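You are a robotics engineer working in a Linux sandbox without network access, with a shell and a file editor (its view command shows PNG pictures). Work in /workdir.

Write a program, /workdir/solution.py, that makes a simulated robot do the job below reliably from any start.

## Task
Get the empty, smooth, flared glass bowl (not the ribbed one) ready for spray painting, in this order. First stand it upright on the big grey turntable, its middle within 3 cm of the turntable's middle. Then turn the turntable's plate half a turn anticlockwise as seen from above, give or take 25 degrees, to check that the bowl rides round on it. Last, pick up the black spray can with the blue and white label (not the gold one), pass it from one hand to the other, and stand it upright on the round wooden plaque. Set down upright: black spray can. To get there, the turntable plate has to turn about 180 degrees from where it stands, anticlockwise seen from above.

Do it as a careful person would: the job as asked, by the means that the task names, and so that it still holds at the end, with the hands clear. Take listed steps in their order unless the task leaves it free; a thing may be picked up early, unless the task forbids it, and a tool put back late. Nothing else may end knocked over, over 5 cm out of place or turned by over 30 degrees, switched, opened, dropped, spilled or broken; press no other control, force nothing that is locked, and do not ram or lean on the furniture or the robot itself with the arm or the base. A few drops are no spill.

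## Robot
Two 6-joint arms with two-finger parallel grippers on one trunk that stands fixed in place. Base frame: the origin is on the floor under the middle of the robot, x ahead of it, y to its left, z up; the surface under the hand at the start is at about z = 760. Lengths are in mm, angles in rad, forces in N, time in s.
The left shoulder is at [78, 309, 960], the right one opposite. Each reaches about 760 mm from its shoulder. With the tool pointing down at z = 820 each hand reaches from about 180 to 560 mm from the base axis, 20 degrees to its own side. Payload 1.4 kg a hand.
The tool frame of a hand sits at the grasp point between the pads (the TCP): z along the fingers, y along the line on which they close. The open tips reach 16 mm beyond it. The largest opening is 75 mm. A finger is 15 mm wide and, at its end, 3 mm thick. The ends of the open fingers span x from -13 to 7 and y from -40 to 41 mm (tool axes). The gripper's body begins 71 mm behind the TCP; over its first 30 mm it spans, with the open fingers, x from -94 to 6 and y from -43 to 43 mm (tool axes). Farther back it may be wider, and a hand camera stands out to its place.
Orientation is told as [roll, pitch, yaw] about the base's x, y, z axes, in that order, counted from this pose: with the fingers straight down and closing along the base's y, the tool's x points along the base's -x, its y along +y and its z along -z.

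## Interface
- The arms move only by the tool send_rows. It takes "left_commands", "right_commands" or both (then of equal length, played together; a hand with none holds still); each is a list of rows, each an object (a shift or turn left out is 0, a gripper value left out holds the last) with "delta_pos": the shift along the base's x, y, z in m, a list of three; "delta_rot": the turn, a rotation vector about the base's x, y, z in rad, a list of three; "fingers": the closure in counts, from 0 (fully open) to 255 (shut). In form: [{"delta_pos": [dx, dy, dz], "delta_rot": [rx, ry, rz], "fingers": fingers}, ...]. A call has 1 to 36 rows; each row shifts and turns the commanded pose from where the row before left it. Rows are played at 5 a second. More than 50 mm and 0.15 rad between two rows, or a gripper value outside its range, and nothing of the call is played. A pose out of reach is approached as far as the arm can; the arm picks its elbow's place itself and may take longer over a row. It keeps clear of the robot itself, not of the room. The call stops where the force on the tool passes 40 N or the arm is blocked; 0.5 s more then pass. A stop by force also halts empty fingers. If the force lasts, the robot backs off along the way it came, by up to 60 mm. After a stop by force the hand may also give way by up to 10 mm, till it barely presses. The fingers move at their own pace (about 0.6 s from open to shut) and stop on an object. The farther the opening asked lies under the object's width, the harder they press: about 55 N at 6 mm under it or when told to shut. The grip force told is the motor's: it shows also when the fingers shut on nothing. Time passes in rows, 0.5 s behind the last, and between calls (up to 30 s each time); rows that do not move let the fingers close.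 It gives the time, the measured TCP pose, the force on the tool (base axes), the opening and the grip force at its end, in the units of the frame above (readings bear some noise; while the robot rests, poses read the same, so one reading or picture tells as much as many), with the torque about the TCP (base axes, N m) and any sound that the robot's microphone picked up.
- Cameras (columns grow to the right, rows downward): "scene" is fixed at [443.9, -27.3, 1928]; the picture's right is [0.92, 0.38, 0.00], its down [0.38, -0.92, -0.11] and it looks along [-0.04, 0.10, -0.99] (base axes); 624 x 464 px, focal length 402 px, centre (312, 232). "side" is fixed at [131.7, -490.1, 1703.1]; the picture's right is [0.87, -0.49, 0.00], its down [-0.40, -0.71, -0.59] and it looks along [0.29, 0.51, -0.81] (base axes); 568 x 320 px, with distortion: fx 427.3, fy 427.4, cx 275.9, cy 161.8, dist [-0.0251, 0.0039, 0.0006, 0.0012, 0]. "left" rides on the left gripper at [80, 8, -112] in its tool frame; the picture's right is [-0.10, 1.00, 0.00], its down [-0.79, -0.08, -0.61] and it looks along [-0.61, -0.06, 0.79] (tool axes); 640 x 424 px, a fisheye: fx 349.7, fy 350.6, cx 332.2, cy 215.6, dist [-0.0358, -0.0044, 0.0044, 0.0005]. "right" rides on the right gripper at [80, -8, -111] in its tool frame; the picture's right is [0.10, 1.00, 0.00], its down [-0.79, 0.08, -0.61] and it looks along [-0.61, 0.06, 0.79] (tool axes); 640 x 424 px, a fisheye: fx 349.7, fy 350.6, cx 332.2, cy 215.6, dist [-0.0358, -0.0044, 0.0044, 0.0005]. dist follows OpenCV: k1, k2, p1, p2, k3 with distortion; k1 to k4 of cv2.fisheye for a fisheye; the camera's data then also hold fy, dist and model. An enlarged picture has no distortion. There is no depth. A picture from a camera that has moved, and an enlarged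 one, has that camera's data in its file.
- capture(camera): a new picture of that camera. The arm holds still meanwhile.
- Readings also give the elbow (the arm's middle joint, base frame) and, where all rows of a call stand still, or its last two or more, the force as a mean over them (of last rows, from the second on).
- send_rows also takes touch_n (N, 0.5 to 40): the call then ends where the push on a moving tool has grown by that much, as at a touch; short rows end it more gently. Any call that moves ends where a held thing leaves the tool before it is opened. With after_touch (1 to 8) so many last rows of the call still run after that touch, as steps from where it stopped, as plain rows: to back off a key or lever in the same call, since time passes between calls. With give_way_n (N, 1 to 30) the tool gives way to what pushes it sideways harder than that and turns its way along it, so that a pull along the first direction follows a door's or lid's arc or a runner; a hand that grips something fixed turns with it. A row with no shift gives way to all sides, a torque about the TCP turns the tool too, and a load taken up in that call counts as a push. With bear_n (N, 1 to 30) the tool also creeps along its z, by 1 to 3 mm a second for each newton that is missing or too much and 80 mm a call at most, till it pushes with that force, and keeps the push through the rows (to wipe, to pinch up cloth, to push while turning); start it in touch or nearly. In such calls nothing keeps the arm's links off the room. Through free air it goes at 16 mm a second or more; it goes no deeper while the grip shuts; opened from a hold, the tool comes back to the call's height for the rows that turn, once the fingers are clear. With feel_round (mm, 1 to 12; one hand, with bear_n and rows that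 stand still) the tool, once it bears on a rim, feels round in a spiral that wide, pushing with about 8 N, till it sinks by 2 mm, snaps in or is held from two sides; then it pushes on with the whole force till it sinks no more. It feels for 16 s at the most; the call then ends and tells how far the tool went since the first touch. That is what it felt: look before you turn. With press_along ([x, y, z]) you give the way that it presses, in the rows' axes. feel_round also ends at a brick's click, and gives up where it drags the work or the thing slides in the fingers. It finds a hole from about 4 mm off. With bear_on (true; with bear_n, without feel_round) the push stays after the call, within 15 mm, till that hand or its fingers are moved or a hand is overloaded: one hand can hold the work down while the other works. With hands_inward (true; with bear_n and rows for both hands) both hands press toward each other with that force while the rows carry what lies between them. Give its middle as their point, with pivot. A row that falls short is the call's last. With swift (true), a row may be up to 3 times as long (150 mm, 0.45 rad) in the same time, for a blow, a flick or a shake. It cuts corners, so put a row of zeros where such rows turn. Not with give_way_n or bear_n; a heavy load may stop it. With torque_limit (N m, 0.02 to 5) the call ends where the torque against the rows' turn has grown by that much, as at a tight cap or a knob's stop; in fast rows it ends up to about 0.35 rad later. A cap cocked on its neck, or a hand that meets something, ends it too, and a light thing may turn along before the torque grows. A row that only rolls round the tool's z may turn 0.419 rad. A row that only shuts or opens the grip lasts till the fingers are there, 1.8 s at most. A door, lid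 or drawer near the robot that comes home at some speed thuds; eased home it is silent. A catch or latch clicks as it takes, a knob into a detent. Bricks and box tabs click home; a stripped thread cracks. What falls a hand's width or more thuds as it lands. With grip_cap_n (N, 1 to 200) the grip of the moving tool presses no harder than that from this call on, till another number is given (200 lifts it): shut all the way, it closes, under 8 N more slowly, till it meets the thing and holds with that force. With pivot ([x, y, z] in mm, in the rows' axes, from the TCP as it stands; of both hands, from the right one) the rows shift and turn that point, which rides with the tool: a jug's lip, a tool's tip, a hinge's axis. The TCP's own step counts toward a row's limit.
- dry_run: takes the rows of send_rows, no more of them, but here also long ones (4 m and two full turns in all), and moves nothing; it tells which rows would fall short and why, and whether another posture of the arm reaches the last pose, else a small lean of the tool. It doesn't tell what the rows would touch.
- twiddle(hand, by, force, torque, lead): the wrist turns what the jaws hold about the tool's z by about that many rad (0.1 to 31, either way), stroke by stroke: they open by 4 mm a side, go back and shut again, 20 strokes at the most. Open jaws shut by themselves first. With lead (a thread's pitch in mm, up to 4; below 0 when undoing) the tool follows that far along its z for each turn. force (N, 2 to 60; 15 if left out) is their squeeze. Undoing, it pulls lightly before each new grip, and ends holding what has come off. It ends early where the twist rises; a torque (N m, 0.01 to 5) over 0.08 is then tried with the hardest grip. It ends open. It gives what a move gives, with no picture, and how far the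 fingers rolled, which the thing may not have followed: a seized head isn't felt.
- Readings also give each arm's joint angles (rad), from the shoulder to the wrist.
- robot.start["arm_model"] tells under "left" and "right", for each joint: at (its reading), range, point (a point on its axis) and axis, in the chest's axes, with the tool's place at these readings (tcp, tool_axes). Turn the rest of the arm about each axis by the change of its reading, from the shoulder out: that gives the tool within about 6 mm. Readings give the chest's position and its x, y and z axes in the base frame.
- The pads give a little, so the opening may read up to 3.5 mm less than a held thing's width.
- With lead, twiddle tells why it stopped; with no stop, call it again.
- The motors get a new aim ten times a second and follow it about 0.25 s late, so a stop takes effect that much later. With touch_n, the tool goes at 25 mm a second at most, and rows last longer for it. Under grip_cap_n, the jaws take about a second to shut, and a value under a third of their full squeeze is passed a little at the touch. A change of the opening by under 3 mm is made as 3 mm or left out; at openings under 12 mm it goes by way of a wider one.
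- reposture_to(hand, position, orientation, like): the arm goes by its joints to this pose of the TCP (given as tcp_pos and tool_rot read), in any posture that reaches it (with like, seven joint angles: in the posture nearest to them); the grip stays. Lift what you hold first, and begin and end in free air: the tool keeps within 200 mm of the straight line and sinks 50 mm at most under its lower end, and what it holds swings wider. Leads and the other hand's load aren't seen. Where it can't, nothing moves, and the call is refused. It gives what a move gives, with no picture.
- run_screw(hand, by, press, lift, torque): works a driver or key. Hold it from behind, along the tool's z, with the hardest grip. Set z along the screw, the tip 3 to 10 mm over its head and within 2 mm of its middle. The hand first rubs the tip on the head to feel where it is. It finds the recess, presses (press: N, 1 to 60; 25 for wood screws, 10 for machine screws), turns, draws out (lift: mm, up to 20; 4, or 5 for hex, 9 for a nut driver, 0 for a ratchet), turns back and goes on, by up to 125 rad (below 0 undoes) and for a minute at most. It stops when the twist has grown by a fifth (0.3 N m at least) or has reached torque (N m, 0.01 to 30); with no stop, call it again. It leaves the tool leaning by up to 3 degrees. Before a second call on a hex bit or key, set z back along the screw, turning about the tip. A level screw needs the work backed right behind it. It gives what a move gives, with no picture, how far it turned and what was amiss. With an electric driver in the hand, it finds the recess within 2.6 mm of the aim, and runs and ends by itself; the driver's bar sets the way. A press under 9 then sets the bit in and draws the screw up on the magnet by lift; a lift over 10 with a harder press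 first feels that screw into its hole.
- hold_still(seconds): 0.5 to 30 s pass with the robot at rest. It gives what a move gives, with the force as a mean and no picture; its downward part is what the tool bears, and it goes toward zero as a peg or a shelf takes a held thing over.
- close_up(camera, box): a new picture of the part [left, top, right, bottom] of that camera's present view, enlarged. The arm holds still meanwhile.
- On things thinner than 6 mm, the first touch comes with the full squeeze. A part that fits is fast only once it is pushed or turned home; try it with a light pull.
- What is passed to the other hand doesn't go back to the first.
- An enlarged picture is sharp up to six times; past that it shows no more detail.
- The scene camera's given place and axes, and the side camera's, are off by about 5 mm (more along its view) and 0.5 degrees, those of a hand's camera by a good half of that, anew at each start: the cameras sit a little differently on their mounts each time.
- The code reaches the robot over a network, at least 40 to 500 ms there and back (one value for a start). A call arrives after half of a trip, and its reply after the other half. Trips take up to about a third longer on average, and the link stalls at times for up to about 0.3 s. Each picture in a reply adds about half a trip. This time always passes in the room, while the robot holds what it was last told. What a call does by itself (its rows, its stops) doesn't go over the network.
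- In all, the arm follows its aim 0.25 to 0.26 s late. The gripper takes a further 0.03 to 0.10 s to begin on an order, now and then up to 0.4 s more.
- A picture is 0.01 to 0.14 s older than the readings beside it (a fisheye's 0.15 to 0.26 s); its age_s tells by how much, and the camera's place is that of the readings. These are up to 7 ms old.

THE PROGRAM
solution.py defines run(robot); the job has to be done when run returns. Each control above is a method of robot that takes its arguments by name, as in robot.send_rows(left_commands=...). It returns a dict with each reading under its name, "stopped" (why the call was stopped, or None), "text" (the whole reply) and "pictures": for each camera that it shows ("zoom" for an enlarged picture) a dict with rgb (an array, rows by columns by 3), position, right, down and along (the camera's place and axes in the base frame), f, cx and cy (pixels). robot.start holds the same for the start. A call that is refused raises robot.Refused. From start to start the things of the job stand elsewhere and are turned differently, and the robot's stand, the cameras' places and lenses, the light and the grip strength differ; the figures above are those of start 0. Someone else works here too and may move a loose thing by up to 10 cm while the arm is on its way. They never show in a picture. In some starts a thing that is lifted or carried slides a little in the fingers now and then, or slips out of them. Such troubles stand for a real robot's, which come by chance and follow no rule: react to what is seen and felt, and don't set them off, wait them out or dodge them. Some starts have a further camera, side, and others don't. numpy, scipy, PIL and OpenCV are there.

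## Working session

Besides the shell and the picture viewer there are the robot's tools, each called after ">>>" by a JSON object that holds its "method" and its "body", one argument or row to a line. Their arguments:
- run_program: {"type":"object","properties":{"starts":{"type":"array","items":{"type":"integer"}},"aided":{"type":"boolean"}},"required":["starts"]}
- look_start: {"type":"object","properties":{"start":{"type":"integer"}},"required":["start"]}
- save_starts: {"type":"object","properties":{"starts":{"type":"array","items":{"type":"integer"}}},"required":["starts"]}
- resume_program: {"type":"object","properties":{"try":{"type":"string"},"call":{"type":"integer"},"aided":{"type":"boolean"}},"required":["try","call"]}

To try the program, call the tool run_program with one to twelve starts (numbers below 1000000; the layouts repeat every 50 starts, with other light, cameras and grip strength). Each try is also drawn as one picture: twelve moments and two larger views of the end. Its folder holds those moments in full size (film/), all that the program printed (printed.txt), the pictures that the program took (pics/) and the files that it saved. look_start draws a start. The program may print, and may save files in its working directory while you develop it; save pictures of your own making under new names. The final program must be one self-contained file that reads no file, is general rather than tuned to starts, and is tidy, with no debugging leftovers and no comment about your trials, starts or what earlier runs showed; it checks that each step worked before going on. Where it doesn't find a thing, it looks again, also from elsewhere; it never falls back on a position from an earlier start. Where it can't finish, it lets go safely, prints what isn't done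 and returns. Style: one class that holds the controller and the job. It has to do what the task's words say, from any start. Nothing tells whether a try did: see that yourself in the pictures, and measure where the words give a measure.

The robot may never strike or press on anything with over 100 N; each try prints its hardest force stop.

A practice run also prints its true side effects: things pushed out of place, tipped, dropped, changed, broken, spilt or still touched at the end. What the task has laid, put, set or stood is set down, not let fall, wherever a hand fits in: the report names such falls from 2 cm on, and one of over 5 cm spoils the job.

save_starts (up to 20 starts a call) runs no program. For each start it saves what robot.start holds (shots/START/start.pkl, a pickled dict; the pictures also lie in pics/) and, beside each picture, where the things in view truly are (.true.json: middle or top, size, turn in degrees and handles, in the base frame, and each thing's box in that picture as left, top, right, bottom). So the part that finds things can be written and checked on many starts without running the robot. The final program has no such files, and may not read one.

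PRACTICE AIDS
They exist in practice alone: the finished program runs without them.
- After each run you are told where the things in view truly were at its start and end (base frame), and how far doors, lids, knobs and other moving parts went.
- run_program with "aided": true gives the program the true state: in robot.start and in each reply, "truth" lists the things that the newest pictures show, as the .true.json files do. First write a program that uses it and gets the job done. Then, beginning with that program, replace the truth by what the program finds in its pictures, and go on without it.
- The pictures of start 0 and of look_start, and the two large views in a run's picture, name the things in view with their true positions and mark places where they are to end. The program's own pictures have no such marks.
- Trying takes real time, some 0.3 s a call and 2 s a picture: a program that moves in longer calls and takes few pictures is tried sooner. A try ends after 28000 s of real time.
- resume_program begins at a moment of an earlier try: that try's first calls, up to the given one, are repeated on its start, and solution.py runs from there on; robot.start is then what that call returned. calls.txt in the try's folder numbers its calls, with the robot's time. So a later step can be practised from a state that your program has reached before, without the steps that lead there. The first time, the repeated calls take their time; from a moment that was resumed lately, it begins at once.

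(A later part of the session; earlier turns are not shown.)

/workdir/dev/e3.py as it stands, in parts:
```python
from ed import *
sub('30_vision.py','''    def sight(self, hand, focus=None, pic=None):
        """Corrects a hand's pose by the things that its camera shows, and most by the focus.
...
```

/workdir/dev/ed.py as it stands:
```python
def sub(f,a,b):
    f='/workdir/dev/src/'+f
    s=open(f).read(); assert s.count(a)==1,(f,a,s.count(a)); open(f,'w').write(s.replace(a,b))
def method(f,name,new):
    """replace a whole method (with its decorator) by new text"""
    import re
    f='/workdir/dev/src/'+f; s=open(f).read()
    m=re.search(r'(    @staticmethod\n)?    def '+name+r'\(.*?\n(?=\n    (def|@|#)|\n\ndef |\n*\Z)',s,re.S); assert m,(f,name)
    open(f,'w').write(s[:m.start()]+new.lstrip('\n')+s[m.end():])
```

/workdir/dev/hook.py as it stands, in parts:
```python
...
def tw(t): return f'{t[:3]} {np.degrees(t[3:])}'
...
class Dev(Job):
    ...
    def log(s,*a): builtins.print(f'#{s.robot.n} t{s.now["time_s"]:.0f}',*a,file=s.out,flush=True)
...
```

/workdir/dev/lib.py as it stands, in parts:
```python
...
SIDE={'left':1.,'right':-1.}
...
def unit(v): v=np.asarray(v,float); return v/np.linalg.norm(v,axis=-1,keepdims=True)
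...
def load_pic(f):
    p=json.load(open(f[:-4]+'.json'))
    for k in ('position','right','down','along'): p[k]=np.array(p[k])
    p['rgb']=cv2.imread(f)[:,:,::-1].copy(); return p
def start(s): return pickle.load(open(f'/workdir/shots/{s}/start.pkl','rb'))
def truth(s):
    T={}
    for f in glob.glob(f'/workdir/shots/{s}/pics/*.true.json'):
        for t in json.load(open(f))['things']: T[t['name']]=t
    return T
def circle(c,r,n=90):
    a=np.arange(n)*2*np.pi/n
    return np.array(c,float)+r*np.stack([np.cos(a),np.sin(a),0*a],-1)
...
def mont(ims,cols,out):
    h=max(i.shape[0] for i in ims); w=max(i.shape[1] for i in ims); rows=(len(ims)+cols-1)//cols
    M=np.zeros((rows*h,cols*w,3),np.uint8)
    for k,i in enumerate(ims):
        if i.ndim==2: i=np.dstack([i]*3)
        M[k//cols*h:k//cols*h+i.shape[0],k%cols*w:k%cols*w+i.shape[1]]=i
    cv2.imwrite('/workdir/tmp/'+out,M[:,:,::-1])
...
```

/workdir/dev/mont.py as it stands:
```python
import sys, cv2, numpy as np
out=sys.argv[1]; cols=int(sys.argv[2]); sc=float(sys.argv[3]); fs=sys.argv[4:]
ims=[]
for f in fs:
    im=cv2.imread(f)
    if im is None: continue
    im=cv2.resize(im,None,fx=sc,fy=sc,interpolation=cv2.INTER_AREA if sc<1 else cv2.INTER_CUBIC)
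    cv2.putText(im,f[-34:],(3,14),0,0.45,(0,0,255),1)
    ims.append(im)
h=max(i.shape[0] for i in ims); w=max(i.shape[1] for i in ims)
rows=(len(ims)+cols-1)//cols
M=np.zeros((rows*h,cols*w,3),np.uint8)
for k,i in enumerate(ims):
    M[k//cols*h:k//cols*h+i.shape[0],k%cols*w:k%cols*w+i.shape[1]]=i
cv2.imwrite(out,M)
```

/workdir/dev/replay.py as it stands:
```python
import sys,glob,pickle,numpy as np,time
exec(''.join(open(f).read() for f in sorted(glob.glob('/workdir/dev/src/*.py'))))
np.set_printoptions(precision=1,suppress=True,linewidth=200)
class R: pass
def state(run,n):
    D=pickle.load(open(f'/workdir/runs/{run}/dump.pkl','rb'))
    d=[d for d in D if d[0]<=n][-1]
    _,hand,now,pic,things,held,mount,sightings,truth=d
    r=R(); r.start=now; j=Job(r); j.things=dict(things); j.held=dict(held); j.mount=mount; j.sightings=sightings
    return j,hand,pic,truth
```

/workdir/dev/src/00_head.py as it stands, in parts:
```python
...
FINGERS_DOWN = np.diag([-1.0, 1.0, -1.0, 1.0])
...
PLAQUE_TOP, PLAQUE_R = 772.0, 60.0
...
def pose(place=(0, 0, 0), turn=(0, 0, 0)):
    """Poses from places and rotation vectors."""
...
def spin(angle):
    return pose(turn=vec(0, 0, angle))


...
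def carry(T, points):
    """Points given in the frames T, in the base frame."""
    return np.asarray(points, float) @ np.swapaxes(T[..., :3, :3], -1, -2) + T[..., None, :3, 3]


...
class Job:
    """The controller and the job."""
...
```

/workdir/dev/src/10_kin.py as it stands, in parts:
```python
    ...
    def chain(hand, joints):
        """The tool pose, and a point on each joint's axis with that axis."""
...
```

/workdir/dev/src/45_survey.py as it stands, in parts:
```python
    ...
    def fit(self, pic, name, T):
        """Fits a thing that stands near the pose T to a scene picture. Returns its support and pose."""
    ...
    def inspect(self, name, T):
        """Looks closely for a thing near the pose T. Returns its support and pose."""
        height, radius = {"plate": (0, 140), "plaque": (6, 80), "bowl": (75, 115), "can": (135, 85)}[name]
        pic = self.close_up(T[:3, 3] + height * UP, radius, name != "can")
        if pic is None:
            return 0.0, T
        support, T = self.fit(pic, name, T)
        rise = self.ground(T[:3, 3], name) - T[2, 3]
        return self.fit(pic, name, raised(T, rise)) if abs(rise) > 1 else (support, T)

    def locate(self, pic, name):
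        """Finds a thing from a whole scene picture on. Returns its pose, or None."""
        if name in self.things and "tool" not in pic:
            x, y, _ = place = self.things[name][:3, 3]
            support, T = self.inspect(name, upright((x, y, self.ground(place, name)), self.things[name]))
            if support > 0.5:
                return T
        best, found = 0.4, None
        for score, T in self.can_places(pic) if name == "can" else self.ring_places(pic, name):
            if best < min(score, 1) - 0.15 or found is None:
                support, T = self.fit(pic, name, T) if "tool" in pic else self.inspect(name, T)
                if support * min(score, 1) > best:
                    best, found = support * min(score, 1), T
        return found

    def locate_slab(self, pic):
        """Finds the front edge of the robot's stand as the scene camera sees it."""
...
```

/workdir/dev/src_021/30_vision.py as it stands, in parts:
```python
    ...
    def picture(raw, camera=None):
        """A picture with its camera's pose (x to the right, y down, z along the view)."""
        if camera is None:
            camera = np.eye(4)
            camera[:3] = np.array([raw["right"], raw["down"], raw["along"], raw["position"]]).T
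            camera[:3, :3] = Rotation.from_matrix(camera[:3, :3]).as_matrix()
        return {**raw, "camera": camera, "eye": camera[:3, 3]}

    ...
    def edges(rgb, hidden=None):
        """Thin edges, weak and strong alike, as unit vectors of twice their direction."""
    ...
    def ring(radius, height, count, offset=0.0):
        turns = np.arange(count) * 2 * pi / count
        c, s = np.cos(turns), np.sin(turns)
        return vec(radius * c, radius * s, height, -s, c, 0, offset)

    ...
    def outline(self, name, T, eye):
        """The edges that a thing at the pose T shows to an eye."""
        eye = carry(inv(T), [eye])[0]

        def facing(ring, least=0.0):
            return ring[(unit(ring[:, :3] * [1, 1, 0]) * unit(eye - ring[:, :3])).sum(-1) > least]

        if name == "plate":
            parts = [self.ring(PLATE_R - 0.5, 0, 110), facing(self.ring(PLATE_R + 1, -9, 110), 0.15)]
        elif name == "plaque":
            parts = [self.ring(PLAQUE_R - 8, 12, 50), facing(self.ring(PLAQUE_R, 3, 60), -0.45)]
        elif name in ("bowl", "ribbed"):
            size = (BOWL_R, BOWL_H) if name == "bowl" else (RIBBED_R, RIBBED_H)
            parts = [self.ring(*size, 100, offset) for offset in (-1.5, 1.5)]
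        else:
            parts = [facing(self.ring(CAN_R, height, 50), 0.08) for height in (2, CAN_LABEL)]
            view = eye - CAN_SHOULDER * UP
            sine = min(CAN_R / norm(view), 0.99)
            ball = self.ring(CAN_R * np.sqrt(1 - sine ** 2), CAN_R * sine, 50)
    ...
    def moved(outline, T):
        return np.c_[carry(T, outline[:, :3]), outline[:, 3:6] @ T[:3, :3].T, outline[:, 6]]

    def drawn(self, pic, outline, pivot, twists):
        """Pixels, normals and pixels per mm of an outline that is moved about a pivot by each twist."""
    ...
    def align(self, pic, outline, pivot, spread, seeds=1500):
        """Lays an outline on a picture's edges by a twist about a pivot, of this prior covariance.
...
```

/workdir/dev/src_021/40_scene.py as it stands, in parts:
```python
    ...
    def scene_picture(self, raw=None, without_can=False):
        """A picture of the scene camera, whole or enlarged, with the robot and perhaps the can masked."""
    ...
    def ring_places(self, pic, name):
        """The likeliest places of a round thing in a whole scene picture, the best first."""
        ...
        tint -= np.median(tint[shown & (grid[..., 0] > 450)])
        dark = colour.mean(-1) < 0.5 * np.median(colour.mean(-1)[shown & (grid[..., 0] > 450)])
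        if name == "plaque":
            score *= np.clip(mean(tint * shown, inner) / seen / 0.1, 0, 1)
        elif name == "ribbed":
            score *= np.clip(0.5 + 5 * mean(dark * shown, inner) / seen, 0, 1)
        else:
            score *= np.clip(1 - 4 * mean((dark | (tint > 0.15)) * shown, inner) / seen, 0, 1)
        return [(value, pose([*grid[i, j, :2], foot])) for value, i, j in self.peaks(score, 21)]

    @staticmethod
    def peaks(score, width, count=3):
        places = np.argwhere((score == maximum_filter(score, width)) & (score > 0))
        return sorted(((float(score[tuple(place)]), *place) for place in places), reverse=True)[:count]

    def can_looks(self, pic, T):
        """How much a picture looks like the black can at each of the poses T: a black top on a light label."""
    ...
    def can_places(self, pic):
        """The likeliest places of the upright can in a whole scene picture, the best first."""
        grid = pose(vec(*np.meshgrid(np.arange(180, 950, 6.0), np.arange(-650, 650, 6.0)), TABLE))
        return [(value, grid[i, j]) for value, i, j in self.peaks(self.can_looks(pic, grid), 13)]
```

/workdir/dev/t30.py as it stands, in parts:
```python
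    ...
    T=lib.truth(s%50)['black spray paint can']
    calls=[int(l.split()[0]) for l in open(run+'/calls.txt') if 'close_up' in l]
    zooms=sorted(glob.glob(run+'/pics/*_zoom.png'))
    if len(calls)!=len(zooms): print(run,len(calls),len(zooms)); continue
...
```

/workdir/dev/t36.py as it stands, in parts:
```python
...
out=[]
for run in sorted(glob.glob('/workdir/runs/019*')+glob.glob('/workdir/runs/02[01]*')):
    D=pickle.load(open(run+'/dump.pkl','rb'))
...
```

```bash
cd /workdir/dev; cat > st4.py <<'EOF'
import re,glob,sys,numpy as np,collections
np.set_printoptions(precision=2,suppress=True,linewidth=200)
runs=sorted(sum([glob.glob(f'/workdir/runs/{p}*') for p in sys.argv[1:]],[]))
S=collections.defaultdict(list); odd=[]
for run in runs:
    L=open(run+'/log.txt').read().splitlines(); tag=run.split('/')[-1]
    for i,l in enumerate(L):
        m=re.search(r'(INSPECT|SIGHT|LOAD) (?:(?:left|right) )?(\w+) sup ([\d.]+)( REJECTED)?',l)
        if m:
            k=(m[1],m[2],bool(m[4])); S[k].append(float(m[3]))
            if m[4] and float(m[3])>0 or (m[1]!='SIGHT' and float(m[3])<0.52 and not (m[1]=='INSPECT' and i and m[2] in L[i-1])): odd.append(tag+' '+l[:150])
        m=re.search(r' f255 .* w ([\d.]+)',l)
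        if m and float(m[1])>0.5: w=float(m[1]); S['grip','bowl' if w<15 else 'head' if w<58 else 'body'].append(w)
        if 'SAY' in l and 'Done' not in l: odd.append(tag+' '+l[:130])
for k in sorted(S,key=str): print(k,len(S[k]),np.percentile(S[k],[0,2,10,50,100]))
print('\n'.join(odd))
EOF
python3 st4.py 019 020 021 | cut -c1-170
```

```text
('INSPECT', 'bowl', False) 222 [0.58 0.6  0.67 0.8  0.96]
('INSPECT', 'can', False) 234 [0.13 0.21 0.63 0.76 0.87]
('INSPECT', 'plaque', False) 318 [0.   0.16 0.48 0.69 0.89]
('INSPECT', 'plate', False) 258 [0.64 0.69 0.75 0.85 0.99]
('LOAD', 'bowl', False) 151 [0.4  0.44 0.57 0.76 0.93]
('LOAD', 'can', False) 217 [0.45 0.58 0.67 0.84 0.97]
('SIGHT', 'None', False) 147 [0.39 0.53 0.64 0.72 0.88]
('SIGHT', 'bowl', False) 122 [0.44 0.53 0.64 0.73 0.89]
('SIGHT', 'bowl', True) 2 [0.41 0.42 0.44 0.56 0.72]
('SIGHT', 'can', False) 234 [0.54 0.6  0.68 0.81 0.97]
('SIGHT', 'can', True) 4 [0.   0.   0.   0.17 0.47]
('SIGHT', 'plaque', True) 35 [0.   0.   0.   0.21 0.29]
('SIGHT', 'plate', False) 138 [0.48 0.52 0.57 0.67 0.85]
('grip', 'body') 37 [64.   64.22 64.68 65.1  65.3 ]
('grip', 'bowl') 41 [3.5 3.5 3.8 4.2 5.3]
('grip', 'head') 42 [37.4 37.4 37.4 37.6 55.6]
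019_start55 #41 t94 SAY Setback: the right arm was stopped: stopped in row 7 (right hand): the arm was blocked; the commanded pose is now the 
019_start55 #202 t395 SIGHT right plaque sup 0.25 REJECTED change [-0.3  0.  -0.3] [-0.   0.  -0.1] err [ 8.6  2.3 -9.7] [-2.1  4.3  0.6] | vs true [-4.7  4.9  0.
019_start57 #9 t14 INSPECT can sup 0.26 at [506.2 346.9 760. ] | vs true [294.2 200.9   0.5] tilt 0.0/0 z760.0 dyaw -23
019_start57 #156 t316 SIGHT right plaque sup 0.27 REJECTED change [ 0.1 -0.  -0. ] [-0.  0. -0.] err [ 0.8 -1.2  0.9] [ 1.  -1.1 -2.5] | vs true [ 3.3 -0.1  0. ] 
019_start59 #7 t16 INSPECT plaque sup 0.51 at [366.4 -60.  760. ] | vs true [-14.6  -0.    0. ] tilt 0.0/0 z760.0
019_start59 #66 t140 INSPECT plaque sup 0.50 at [366.3 -60.1 760. ] | vs true [-14.7  -0.1   0. ] tilt 0.0/0 z760.0
019_start59 #86 t188 INSPECT plaque sup 0.48 at [366.5 -60.  760. ] | vs true [-14.5  -0.    0. ] tilt 0.0/0 z760.0
019_start59 #105 t236 INSPECT plaque sup 0.51 at [368.2 -62.  760. ] | vs true [-12.8  -2.    0. ] tilt 0.0/0 z760.0
019_start59 #123 t278 INSPECT plaque sup 0.51 at [366.4 -60.  760. ] | vs true [-14.6   0.    0. ] tilt 0.0/0 z760.0
019_start59 #174 t365 SIGHT right plaque sup 0.27 REJECTED change [ 0.  -0.1  0.3] [-0.   0.  -0.1] err [-5.2 -0.3 -1. ] [-4.1  0.6  1. ] | vs true [-14.6   0.   
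019_start60 #180 t379 SIGHT left plaque sup 0.24 REJECTED change [-0.4  0.2 -0.9] [0.1 0.1 0. ] err [ 8.2  1.8 -4.7] [2.5 0.6 0.8] | vs true [5.  3.1 0. ] tilt 0.
019_start61 #179 t331 SIGHT left plaque sup 0.27 REJECTED change [-0.1 -0.   0.1] [-0. -0. -0.] err [15.3  3.3 -0.4] [2.5 3.4 1.6] | vs true [10.1  4.4  0. ] tilt
019_start62 #129 t234 SIGHT left can sup 0.47 REJECTED change [0. 0. 0.] [0. 0. 0.] err [-6.1 -9.5 -8.5] [ 1.4 -4.6 -0.4] | vs true [ 3.8 -3.5 -0.7] tilt 1.0/1 z7
019_start62 #145 t258 SIGHT left plaque sup 0.22 REJECTED change [-0.  -0.1 -0. ] [ 0.  -0.  -0.1] err [ -8.4 -11.4  -7. ] [-0.2 -4.5  0.2] | vs true [-0.5 -3.2  
019_start64 #173 t372 SIGHT left plaque sup 0.22 REJECTED change [ 0.  -0.   0.1] [-0. -0. -0.] err [ 12.7   2.3 -12.9] [ 5.   1.5 -0.6] | vs true [ 1.3 -1.8  0. 
019_start65 #145 t320 SIGHT right plaque sup 0.23 REJECTED change [ 0.  0. -0.] [-0.1  0.   0. ] err [-1.4 -0.1  5.4] [ 1.6 -2.  -0.2] | vs true [8.9 4.2 0. ] til
019_start66 #222 t436 SIGHT right plaque sup 0.26 REJECTED change [ 0.5 -0.4  0.1] [-0.  -0.2 -0.2] err [ 8.9  1.2 -1.9] [-1.6 -2.7  0.6] | vs true [16.3 -2.3  0.
020_start60 #203 t404 SIGHT left plaque sup 0.11 REJECTED change [0.1 0.1 0.1] [-0.  -0.   0.1] err [ 7.4  2.7 -6.1] [2.7 0.6 0.5] | vs true [5.  3.1 0. ] tilt 0.
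020_start67 #44 t93 LOAD right bowl sup 0.44 change [ 2.2 -1.5 -0.8] [-0.5 -0.5 -0. ] | vs true [1.  2.3 0.6] tilt 0.8/0 z783.0
020_start67 #49 t98 LOAD right bowl sup 0.44 change [ 4.3  0.2 -0.8] [ 0.2 -1.1  0. ] | vs true [ 7.7 -1.4 -2.7] tilt 1.4/1 z792.0
020_start67 #52 t102 LOAD right bowl sup 0.42 change [ 0.8  0.9 -0.8] [0.3 0.  0. ] | vs true [10.6 -1.1 -4.1] tilt 0.7/2 z805.0
020_start67 #55 t106 LOAD right bowl sup 0.40 change [-2.   2.6  1.6] [1.  0.2 0. ] | vs true [ 9.3  2.1 -2.2] tilt 0.2/2 z807.0
020_start67 #60 t112 LOAD right bowl sup 0.51 change [ 3.1 -4.1 -4. ] [-1.7  0.2 -0. ] | vs true [ 9.4  4.3 -0.5] tilt 2.2/2 z809.0
020_start67 #185 t348 SIGHT right plaque sup 0.21 REJECTED change [ 0.  -0.   0.3] [0.1 0.1 0.1] err [  0.4 -10.8   9.7] [ 3.7  0.1 -0.4] | vs true [ 1.8  0.9 -0.
020_start68 #183 t339 SIGHT right plaque sup 0.23 REJECTED change [-0.1  0.2  0.1] [-0.   0.   0.1] err [-12.2  -0.6   8.7] [ 0.3 -0.8 -0.3] | vs true [-4.5 -0.8 
020_start69 #196 t420 SIGHT right plaque sup 0.15 REJECTED change [-0.2  0.1 -0.1] [0.1 0.1 0. ] err [ 5.1 -6.  -0.3] [-1.5 -2.3  1.1] | vs true [11.  -8.8  0. ] 
020_start70 #191 t369 SIGHT right plaque sup 0.17 REJECTED change [ 0.  -0.1  0.1] [ 0.1 -0.1  0. ] err [-5.8  3.1 -0.9] [0.1 1.3 0. ] | vs true [-6.9  5.2 -0. ] 
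020_start71 #168 t329 SIGHT right plaque sup 0.28 REJECTED change [ 0.1 -0.1  0. ] [ 0. -0.  0.] err [ 7.3  2.  -3.1] [-0.4 -2.7 -0.1] | vs true [4.7 2.  0. ] til
020_start72 #7 t16 INSPECT plaque sup 0.47 at [376.   98.7 760. ] | vs true [-16.   11.7   0. ] tilt 0.0/0 z760.0
020_start72 #41 t98 SAY Setback: the right arm was stopped: stopped in row 11 (right hand): the arm was blocked; the commanded pose is now the
020_start72 #64 t140 INSPECT plaque sup 0.49 at [376.1  98.7 760. ] | vs true [-15.9  11.7   0. ] tilt 0.0/0 z760.0
020_start72 #114 t226 INSPECT plaque sup 0.46 at [376.2  98.6 760. ] | vs true [-15.8  11.6   0. ] tilt 0.0/0 z760.0
020_start72 #134 t277 INSPECT plaque sup 0.45 at [376.3  98.7 760. ] | vs true [-15.7  11.7   0. ] tilt 0.0/0 z760.0
020_start72 #154 t326 INSPECT plaque sup 0.47 at [376.2  98.6 760. ] | vs true [-15.8  11.6   0. ] tilt 0.0/0 z760.0
020_start72 #174 t374 INSPECT plaque sup 0.48 at [376.   98.8 760. ] | vs true [-16.   11.8   0. ] tilt 0.0/0 z760.0
020_start72 #254 t513 INSPECT plaque sup 0.50 at [375.9  97.6 760. ] | vs true [-16.1  10.6   0. ] tilt 0.0/0 z760.0
020_start73 #183 t339 SIGHT right plaque sup 0.22 REJECTED change [ 0.   0.1 -0. ] [ 0.  0. -0.] err [ 10.3  14.4 -10.3] [-5.8  4.5 -0.4] | vs true [-1.4  6.7  0.
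020_start74 #190 t364 SIGHT left plaque sup 0.24 REJECTED change [0. 0. 0.] [0. 0. 0.] err [ 1.1  0.9 -1.7] [0.9 0.9 0.1] | vs true [-1.3 -0.5  0. ] tilt 0.0/0 z7
020_start75 #82 t140 SIGHT right bowl sup 0.41 REJECTED change [0.1 0.  0.1] [-0. -0. -0.] err [-2.2 -3.9  4. ] [ 1.4  1.  -0.6] | vs true [1.7 1.9 0. ] tilt 0.0/
020_start75 #89 t149 LOAD right bowl sup 0.43 change [0.8 1.5 4.8] [ 2.6  0.5 -0. ] | vs true [1.2 0.7 6.2] tilt 2.4/2 z779.0
020_start75 #228 t398 SIGHT right plaque sup 0.23 REJECTED change [0. 0. 0.] [0. 0. 0.] err [-3.2 -6.2  4.5] [ 1.5  0.5 -0.1] | vs true [ 0. -0.  0.] tilt 0.0/0 z
020_start76 #183 t339 SIGHT right plaque sup 0.21 REJECTED change [0. 0. 0.] [0. 0. 0.] err [ 0.3 -7.8 -3.3] [-1.1  0.6 -0.6] | vs true [ 0.2 -7.9  0. ] tilt 0.0/
020_start77 #146 t318 LOAD left can sup 0.45 change [-13.3  -1.5  -1.2] [-1.1  1.8 -0.2] | vs true [ 9.3 -5.2 24.7] tilt 2.0/2 z759.0 dyaw -1
020_start77 #194 t406 SIGHT right plaque sup 0.10 REJECTED change [-0.  -0.1  0. ] [-0.  0. -0.] err [ 1.7 -0.1  1.9] [-2.4 -1.3  1.2] | vs true [ 8.1 -8.4  0. ] 
021_start78 #191 t375 SIGHT right plaque sup 0.24 REJECTED change [-0.  -0.   0.1] [ 0.  -0.   0.1] err [ 9.2 -0.9 -5.8] [-1.5  0.9  0.4] 
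021_start79 #30 t76 SIGHT right bowl sup 0.72 REJECTED change [0. 0. 0.] [0. 0. 0.] err [  3.6 -17.6 -15.3] [-2.5  0.6 -0.5] 
021_start79 #30 t76 SAY Setback: the bowl is not where it was seen.
021_start80 #161 t329 SAY Setback: the right arm is held back.
021_start80 #163 t331 SAY Setback: the right arm is held back.
021_start80 #233 t457 SIGHT right plaque sup 0.10 REJECTED change [ 0.  -0.   0.2] [ 0. -0. -0.] err [-1.5 -6.1  0.5] [-3.1  1.1  0.3] 
021_start80 #237 t459 LOAD right can sup 0.46 change [ 4.1 -2.1 -7.8] [-2.3 -2.6  0.9] 
021_start82 #92 t190 INSPECT plaque sup 0.51 at [ 391.4 -231.8  760. ] 
021_start82 #110 t234 INSPECT plaque sup 0.51 at [ 391.3 -231.8  760. ] 
021_start82 #127 t266 INSPECT plaque sup 0.51 at [ 391.4 -231.9  760. ] 
021_start82 #187 t365 SIGHT right plaque sup 0.25 REJECTED change [-0.   0.   0.1] [ 0.1 -0.   0. ] err [ -2.2 -12.6   0.2] [-0.2 -0.1 -0.3] 
021_start83 #186 t358 SIGHT left plaque sup 0.29 REJECTED change [0. 0. 0.] [0. 0. 0.] err [8.  6.2 3.7] [-0.4  2.1  2.2] 
021_start85 #194 t363 SAY Setback: the left arm was stopped: stopped in row 15 (left hand): the held thing left the tool; the commanded pose i
021_start85 #203 t374 INSPECT can sup 0.49 at [424.5 228.9 760. ] 
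021_start86 #185 t352 SIGHT right plaque sup 0.20 REJECTED change [ 0.1 -0.1  0.1] [ 0. -0.  0.] err [ 0.7 -5.2  0.6] [-0.  -2.1  0.1] 
021_start88 #171 t340 SIGHT right can sup 0.33 REJECTED change [-0.1  0.1 -0. ] [0. 0. 0.] err [-6.8 11.2  4.8] [ 2.  -2.4 -2.4] 
021_start88 #171 t340 SAY Setback: the can is not where it was seen.
021_start88 #212 t419 SAY Setback: the fingers did not close well on the can.
021_start88 #233 t458 SAY Setback: the fingers did not close well on the can.
021_start88 #258 t501 SAY Setback: the fingers did not close well on the can.
021_start88 #279 t540 SAY Setback: the fingers did not close well on the can.
021_start88 #283 t555 SAY Not done: the can is not passed over and stood on the plaque.
021_start89 #168 t320 SAY Setback: the fingers did not close well on the can.
```

```bash
cd /workdir/dev; cat > t37.py <<'EOF'
from replay import *
import lib,re
r=R(); r.start=lib.start(0); j=Job(r); ims=[]
for run in ['020_start72','019_start59','021_start82','020_start70']:
    run='/workdir/runs/'+run; L=open(run+'/log.txt').read()
    calls=[int(l.split()[0]) for l in open(run+'/calls.txt') if 'close_up' in l]; Z=dict(zip(calls,sorted(glob.glob(run+'/pics/*_zoom.png'))))
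    rows=re.findall(r'#(\d+) t\d+ INSPECT plaque sup ([\d.]+) at \[\s*(\S+)\s+(\S+)\s+([\d.]+)\s*\]',L); print([(a[0],a[1]) for a in rows])
    for c,sup,x,y,z in (rows[0],rows[-1]):
        pic=j.picture(lib.load_pic(Z[int(c)])); pic['hidden']=np.zeros(pic['rgb'].shape[:2],bool); pic['edges']=j.edges(pic['rgb'])
        T=pose(np.array([x,y,z],float)); o=j.outline('plaque',T,pic['eye']); tw,_,found=j.align(pic,o,T[:3,3],np.diag([1.5,1.5,.01,1e-4,1e-4,1e-4])**2,30)
        im=pic['rgb'].copy()
        for (u,v),f in zip(j.drawn(pic,o,T[:3,3],tw[None])[0][0],found): cv2.circle(im,(int(u),int(v)),2,(0,200,0) if f>0.5 else (255,0,0),-1)
        cv2.putText(im,sup,(5,25),0,1,(255,0,255),2); ims.append(cv2.resize(im,None,fx=.6,fy=.6,interpolation=cv2.INTER_AREA))
lib.mont(ims,4,'p.png')
EOF
python3 t37.py
```

```text
[('7', '0.47'), ('64', '0.49'), ('65', '0.48'), ('114', '0.46'), ('115', '0.49'), ('134', '0.45'), ('135', '0.47'), ('154', '0.47'), ('155', '0.48'), ('174', '0.48'), ('175', '0.47'), ('234', '0.67'), ('239', '0.71'), ('254', '0.50')]
[('7', '0.51'), ('66', '0.50'), ('67', '0.52'), ('86', '0.48'), ('87', '0.49'), ('105', '0.51'), ('123', '0.51'), ('171', '0.81'), ('176', '0.82'), ('190', '0.63')]
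[('7', '0.53'), ('74', '0.53'), ('92', '0.51'), ('110', '0.51'), ('127', '0.51'), ('174', '0.48'), ('175', '0.51'), ('189', '0.63'), ('202', '0.57')]
[('7', '0.72'), ('74', '0.70'), ('92', '0.71'), ('111', '0.69'), ('129', '0.70'), ('179', '0.00'), ('180', '0.27'), ('181', '0.16'), ('182', '0.23'), ('193', '0.67'), ('206', '0.69')]
```

View /workdir/tmp/p.png

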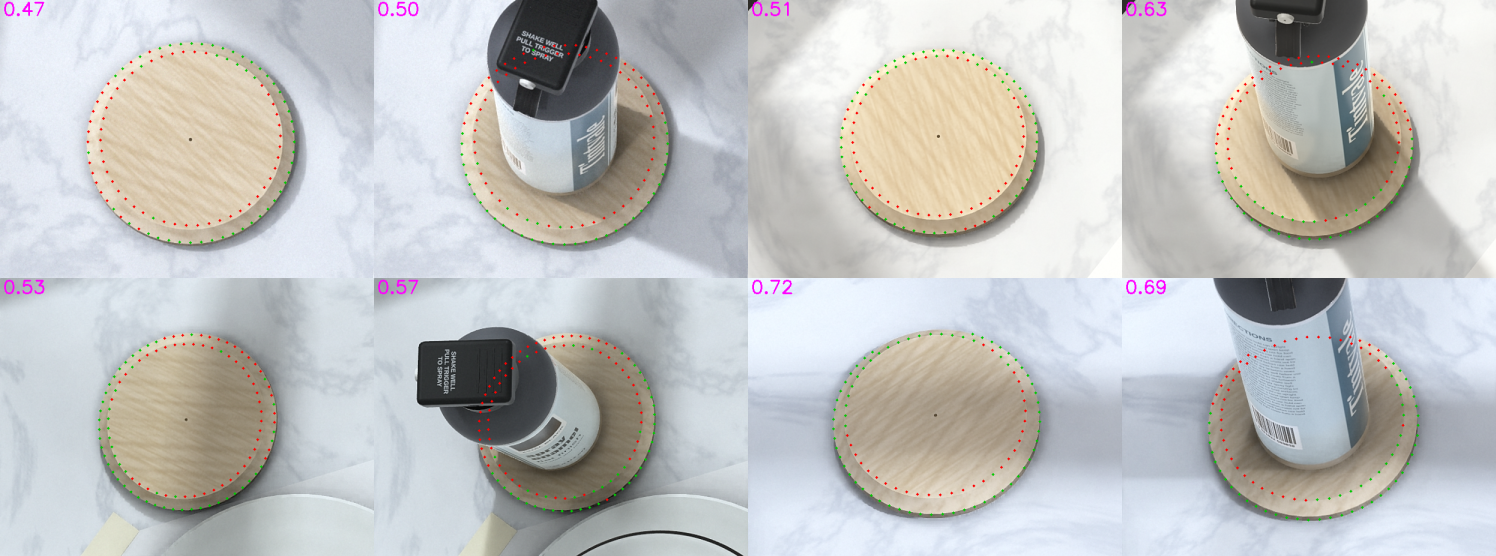

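```bash
cd /workdir/dev; cat > t38.py <<'EOF'
from replay import *
import lib,re,os
r=R(); r.start=lib.start(0); j=Job(r); P=[]; F=[]
for run in sorted(glob.glob('/workdir/runs/01[789]*')+glob.glob('/workdir/runs/02[01]*')):
    L=open(run+'/log.txt').read()
    calls=[int(l.split()[0]) for l in open(run+'/calls.txt') if 'close_up' in l]; Z=dict(zip(calls,sorted(glob.glob(run+'/pics/*_zoom.png'))))
    rows=re.findall(r'#(\d+) t\d+ INSPECT plaque sup ([\d.]+) at \[\s*(\S+)\s+(\S+)\s+([\d.]+)\s*\]',L)
    c,sup,x,y,z=rows[0]
    pic=j.picture(lib.load_pic(Z[int(c)])); pic['hidden']=np.zeros(pic['rgb'].shape[:2],bool); pic['edges']=j.edges(pic['rgb'])
    P.append((pic,pose(np.array([x,y,z],float))))
np.set_printoptions(precision=2)
def test(Ro,ho,Ri,ni,least):
    def outline(name,T,eye):
        eye=carry(inv(T),[eye])[0]; ring=j.ring(Ro,ho,60)
        parts=[ring[(unit(ring[:, :3] * [1, 1, 0]) * unit(eye - ring[:, :3])).sum(-1) > least]]
        if ni: parts.append(j.ring(Ri,12,ni))
        return j.moved(np.vstack(parts),T)
    j.outline=outline
    s=np.array([j.fit(p,'plaque',T)[0] for p,T in P]); print(Ro,ho,Ri,ni,least,np.percentile(s,[0,5,25,50]),flush=True)
for a in eval(sys.argv[1]): test(*a)
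EOF
python3 t38.py "[(60,3,52,50,-.45),(60,3,52,0,-.45),(60,5,52,0,-.45),(60,7,52,0,-.45),(60,0,52,0,-.45),(61,3,52,0,-.45)]" & python3 t38.py "[(59,3,52,0,-.45),(60.5,5,52,0,-.45),(60,5,53,50,-.45),(60,5,54,50,-.45),(60,5,52,50,-.45),(60,5,51,50,-.45)]"; wait
```

```text
59 3 52 0 -0.45 [0.48 0.51 0.56 0.6 ]
60 3 52 50 -0.45 [0.39 0.51 0.66 0.7 ]
60.5 5 52 0 -0.45 [0.62 0.77 0.86 0.97]
60 3 52 0 -0.45 [0.56 0.75 0.96 0.99]
60 5 52 0 -0.45 [0.57 0.78 0.98 1.  ]
60 5 53 50 -0.45 [0.44 0.71 0.83 0.89]
60 7 52 0 -0.45 [0.59 0.83 0.97 1.  ]
60 5 54 50 -0.45 [0.38 0.58 0.69 0.74]
60 0 52 0 -0.45 [0.53 0.62 0.87 0.97]
60 5 52 50 -0.45 [0.41 0.52 0.64 0.69]
61 3 52 0 -0.45 [0.62 0.7  0.76 0.83]
60 5 51 50 -0.45 [0.34 0.5  0.56 0.57]
```

```bash
cd /workdir/dev; python3 t38.py "[(60,6,53,30,-.45),(60,6,53.3,30,-.45),(60,6,52.7,30,-.45)]" & python3 t38.py "[(60,7,53,30,-.45),(60,6,53,30,-.3),(60,6,53,20,-.45)]"; wait
```

```text
60 6 53 30 -0.45 [0.51 0.76 0.87 0.91]
60 7 53 30 -0.45 [0.51 0.77 0.86 0.91]
60 6 53.3 30 -0.45 [0.52 0.77 0.85 0.9 ]
60 6 53 30 -0.3 [0.6  0.74 0.85 0.91]
60 6 53 20 -0.45 [0.53 0.76 0.9  0.93]
60 6 52.7 30 -0.45 [0.5  0.72 0.85 0.91]
```

```bash
cd /workdir/dev; cat > /tmp/e.py <<'EOF'
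import sys; sys.path.insert(0,'/workdir/dev')
from ed import *
sub('30_vision.py','parts = [self.ring(PLAQUE_R - 8, 12, 50), facing(self.ring(PLAQUE_R, 3, 60), -0.45)]','parts = [self.ring(PLAQUE_R - 7, 12, 30), facing(self.ring(PLAQUE_R, 6, 60), -0.35)]')
EOF
python3 /tmp/e.py; cat > t39.py <<'EOF'
from replay import *
import lib,re,os
np.set_printoptions(precision=2)
NM={'plate':'turntable plate','plaque':'round wooden plaque','bowl':'flared bowl','can':'black spray paint can'}
S={n:[] for n in (*NM,'ribbed')}
runs=sorted(glob.glob('/workdir/runs/01[789]*')+glob.glob('/workdir/runs/02[01]*'))
for run in runs:
    s=int(run.split('start')[1]); T=lib.truth(s%50)
    r=R(); r.start=dict(lib.start(s%50))
    for h in SIDE:
        P=Job.chain(h,[1.25*SIDE[h],-0.35,1.65,1.25,0,0])[0]
        r.start[h+'_tcp_pos']=P[:3,3]; r.start[h+'_tool_rot']=Rotation.from_matrix((P@FINGERS_DOWN)[:3,:3]).as_euler('xyz')
    j=Job(r); pic=j.scene_picture(lib.load_pic(sorted(glob.glob(run+'/pics/*_scene.png'))[1])); j.locate_slab(pic)
    tt=np.array(T['turntable']['top']); a=radians(T['turntable']['yaw']+90)
    for n in S:
        c=j.can_places(pic) if n=='can' else j.ring_places(pic,n)
        true=np.array(T[NM[n]]['centre'][:2]) if n in NM else (tt+spin(a)[:3,:3]@[10,544,-26])[:2]
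        good=[v for v,P in c if norm(P[:2,3]-true)<30]; bad=[v for v,P in c if norm(P[:2,3]-true)>=30]
        S[n].append((max(good,default=0),max(bad,default=0)))
        if S[n][-1][0]<0.7 and n!='ribbed' or S[n][-1][0]<S[n][-1][1]+0.1 and n!='ribbed': print(run[-11:],n,np.array(S[n][-1]))
for n,v in S.items(): v=np.array(v); print(n,'true',np.percentile(v[:,0],[0,5,25,50]),'false',np.percentile(v[:,1],[50,95,100]))
print([(run[-11:],round(v[0],2)) for run,v in zip(runs,S['ribbed']) if v[0]<0.7])
EOF
python3 t39.py
```

```text
017_start15 can [0.95 0.85]
017_start18 can [0.91 0.83]
017_start27 can [0.99 0.9 ]
018_start36 can [0.97 0.87]
018_start54 can [0.7 0.7]
018_start56 can [0.9  0.82]
019_start36 can [0.97 0.87]
019_start57 can [0.49 0.84]
019_start58 can [0.98 0.89]
019_start59 can [0.99 0.89]
019_start62 can [0.94 0.88]
019_start64 can [0.91 0.83]
020_start70 can [0.93 0.83]
020_start72 can [0.98 0.92]
021_start78 plate [0.64 0.39]
021_start79 can [0.94 0.88]
021_start82 can [0.89 0.82]
021_start85 can [0.97 0.91]
plate true [0.64 0.74 0.85 0.9 ] false [0.49 0.7  0.79]
plaque true [0.86 0.92 0.97 1.01] false [0.49 0.56 0.61]
bowl true [0.97 1.1  1.2  1.28] false [0.52 0.62 0.67]
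can true [0.49 0.88 0.91 0.96] false [0.82 0.9  0.92]
ribbed true [0.   0.   0.43 0.8 ] false [0.38 0.58 0.61]
[('017_start14', 0.63), ('017_start17', 0), ('017_start18', 0.69), ('017_start19', 0.69), ('017_start20', 0), ('017_start22', 0.43), ('017_start23', 0.67), ('018_start32', 0), ('018_start37', 0), ('018_start52', 0), ('019_start60', 0), ('019_start66', 0.7), ('020_start60', 0), ('020_start67', 0), ('020_start68', 0.62), ('020_start70', 0), ('020_start71', 0.47), ('020_start73', 0.61), ('020_start75', 0.41), ('020_start76', 0), ('021_start80', 0), ('021_start81', 0.36), ('021_start84', 0), ('021_start86', 0)]
```

```bash
cd /workdir/runs; python3 ../dev/mont.py /tmp/m.png 2 1 $(ls 019_start57/pics/*_scene.png | sed -n 2p) $(ls 021_start78/pics/*_scene.png | sed -n 2p); grep INSPECT 019_start57/log.txt | head -7 | cut -c1-120; grep INSPECT 021_start78/log.txt | head -5
```

```text
#6 t14 INSPECT plate sup 0.92 at [ 531.8 -144.2  786. ] | vs true [ 3.8 -2.2 -0. ] tilt 0.0/None z0
#7 t14 INSPECT plaque sup 0.66 at [ 301.3 -115.1  760. ] | vs true [ 3.3 -0.1  0. ] tilt 0.0/0 z760.0
#8 t14 INSPECT bowl sup 0.71 at [531.5 141.7 760. ] | vs true [ 5.5 -0.3  0. ] tilt 0.0/0 z760.0
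#9 t14 INSPECT can sup 0.26 at [506.2 346.9 760. ] | vs true [294.2 200.9   0.5] tilt 0.0/0 z760.0 dyaw -23
#10 t14 INSPECT can sup 0.14 at [ 587.4 -349.8  760. ] | vs true [ 375.4 -495.8    0.5] tilt 0.0/0 z760.0 dyaw 106
#11 t14 INSPECT can sup 0.83 at [217.2 148.  760. ] | vs true [5.2 2.  0.5] tilt 0.0/0 z760.0 dyaw -0
#52 t106 INSPECT plate sup 0.99 at [ 531.3 -144.3  786. ] | vs true [ 3.3 -2.3  0. ] tilt 0.0/None z0
#6 t14 INSPECT plate sup 0.89 at [ 638.9 -249.3  786. ] 
#7 t14 INSPECT plaque sup 0.67 at [ 360.8 -142.8  760. ] 
#8 t14 INSPECT bowl sup 0.71 at [686.5  80.6 760. ] 
#9 t14 INSPECT can sup 0.82 at [315.8 209.1 760. ] 
#51 t104 INSPECT plate sup 0.90 at [ 639.1 -249.6  786. ] 
```

View /tmp/m.png

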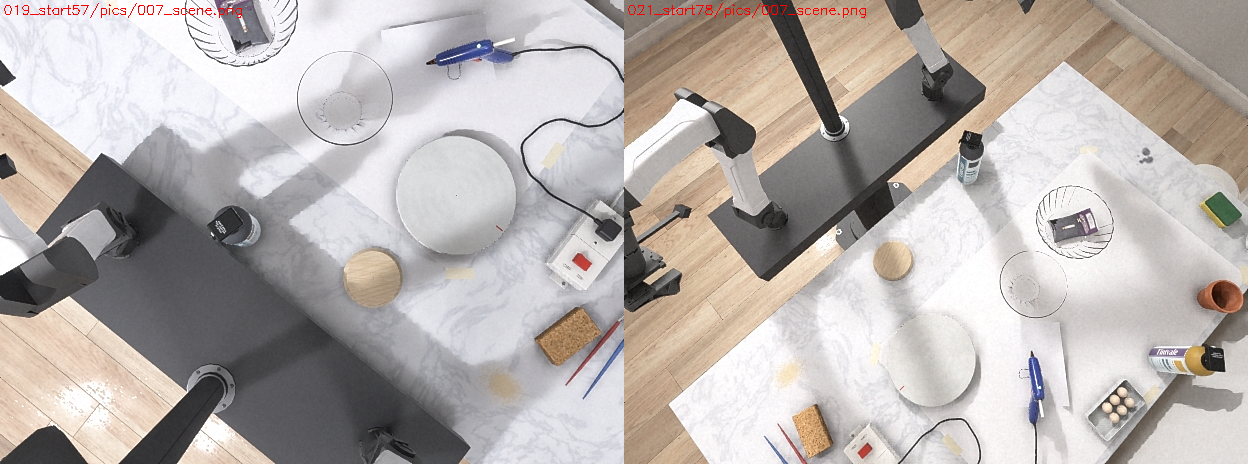

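```bash
cd /workdir/dev; cat > /tmp/e.py <<'EOF'
import sys; sys.path.insert(0,'/workdir/dev')
from ed import *
sub('45_survey.py','best, found = 0.4, None','best, found = 0.2, None')
sub('45_survey.py','if support * min(score, 1) > best:','if support > 0.5 and support * min(score, 1) > best:')
sub('40_scene.py','def peaks(score, width, count=3):','def peaks(score, width, count):')
sub('40_scene.py','self.peaks(score, 21)','self.peaks(score, 21, 3)')
sub('40_scene.py','self.peaks(self.can_looks(pic, grid), 13)','self.peaks(self.can_looks(pic, grid), 13, 6)')
EOF
python3 /tmp/e.py; cd ..; python3 dev/build.py dev/hook.py; awk 'length>120{print FILENAME": "FNR}' dev/src/*.py
```

```text
1552 lines
```

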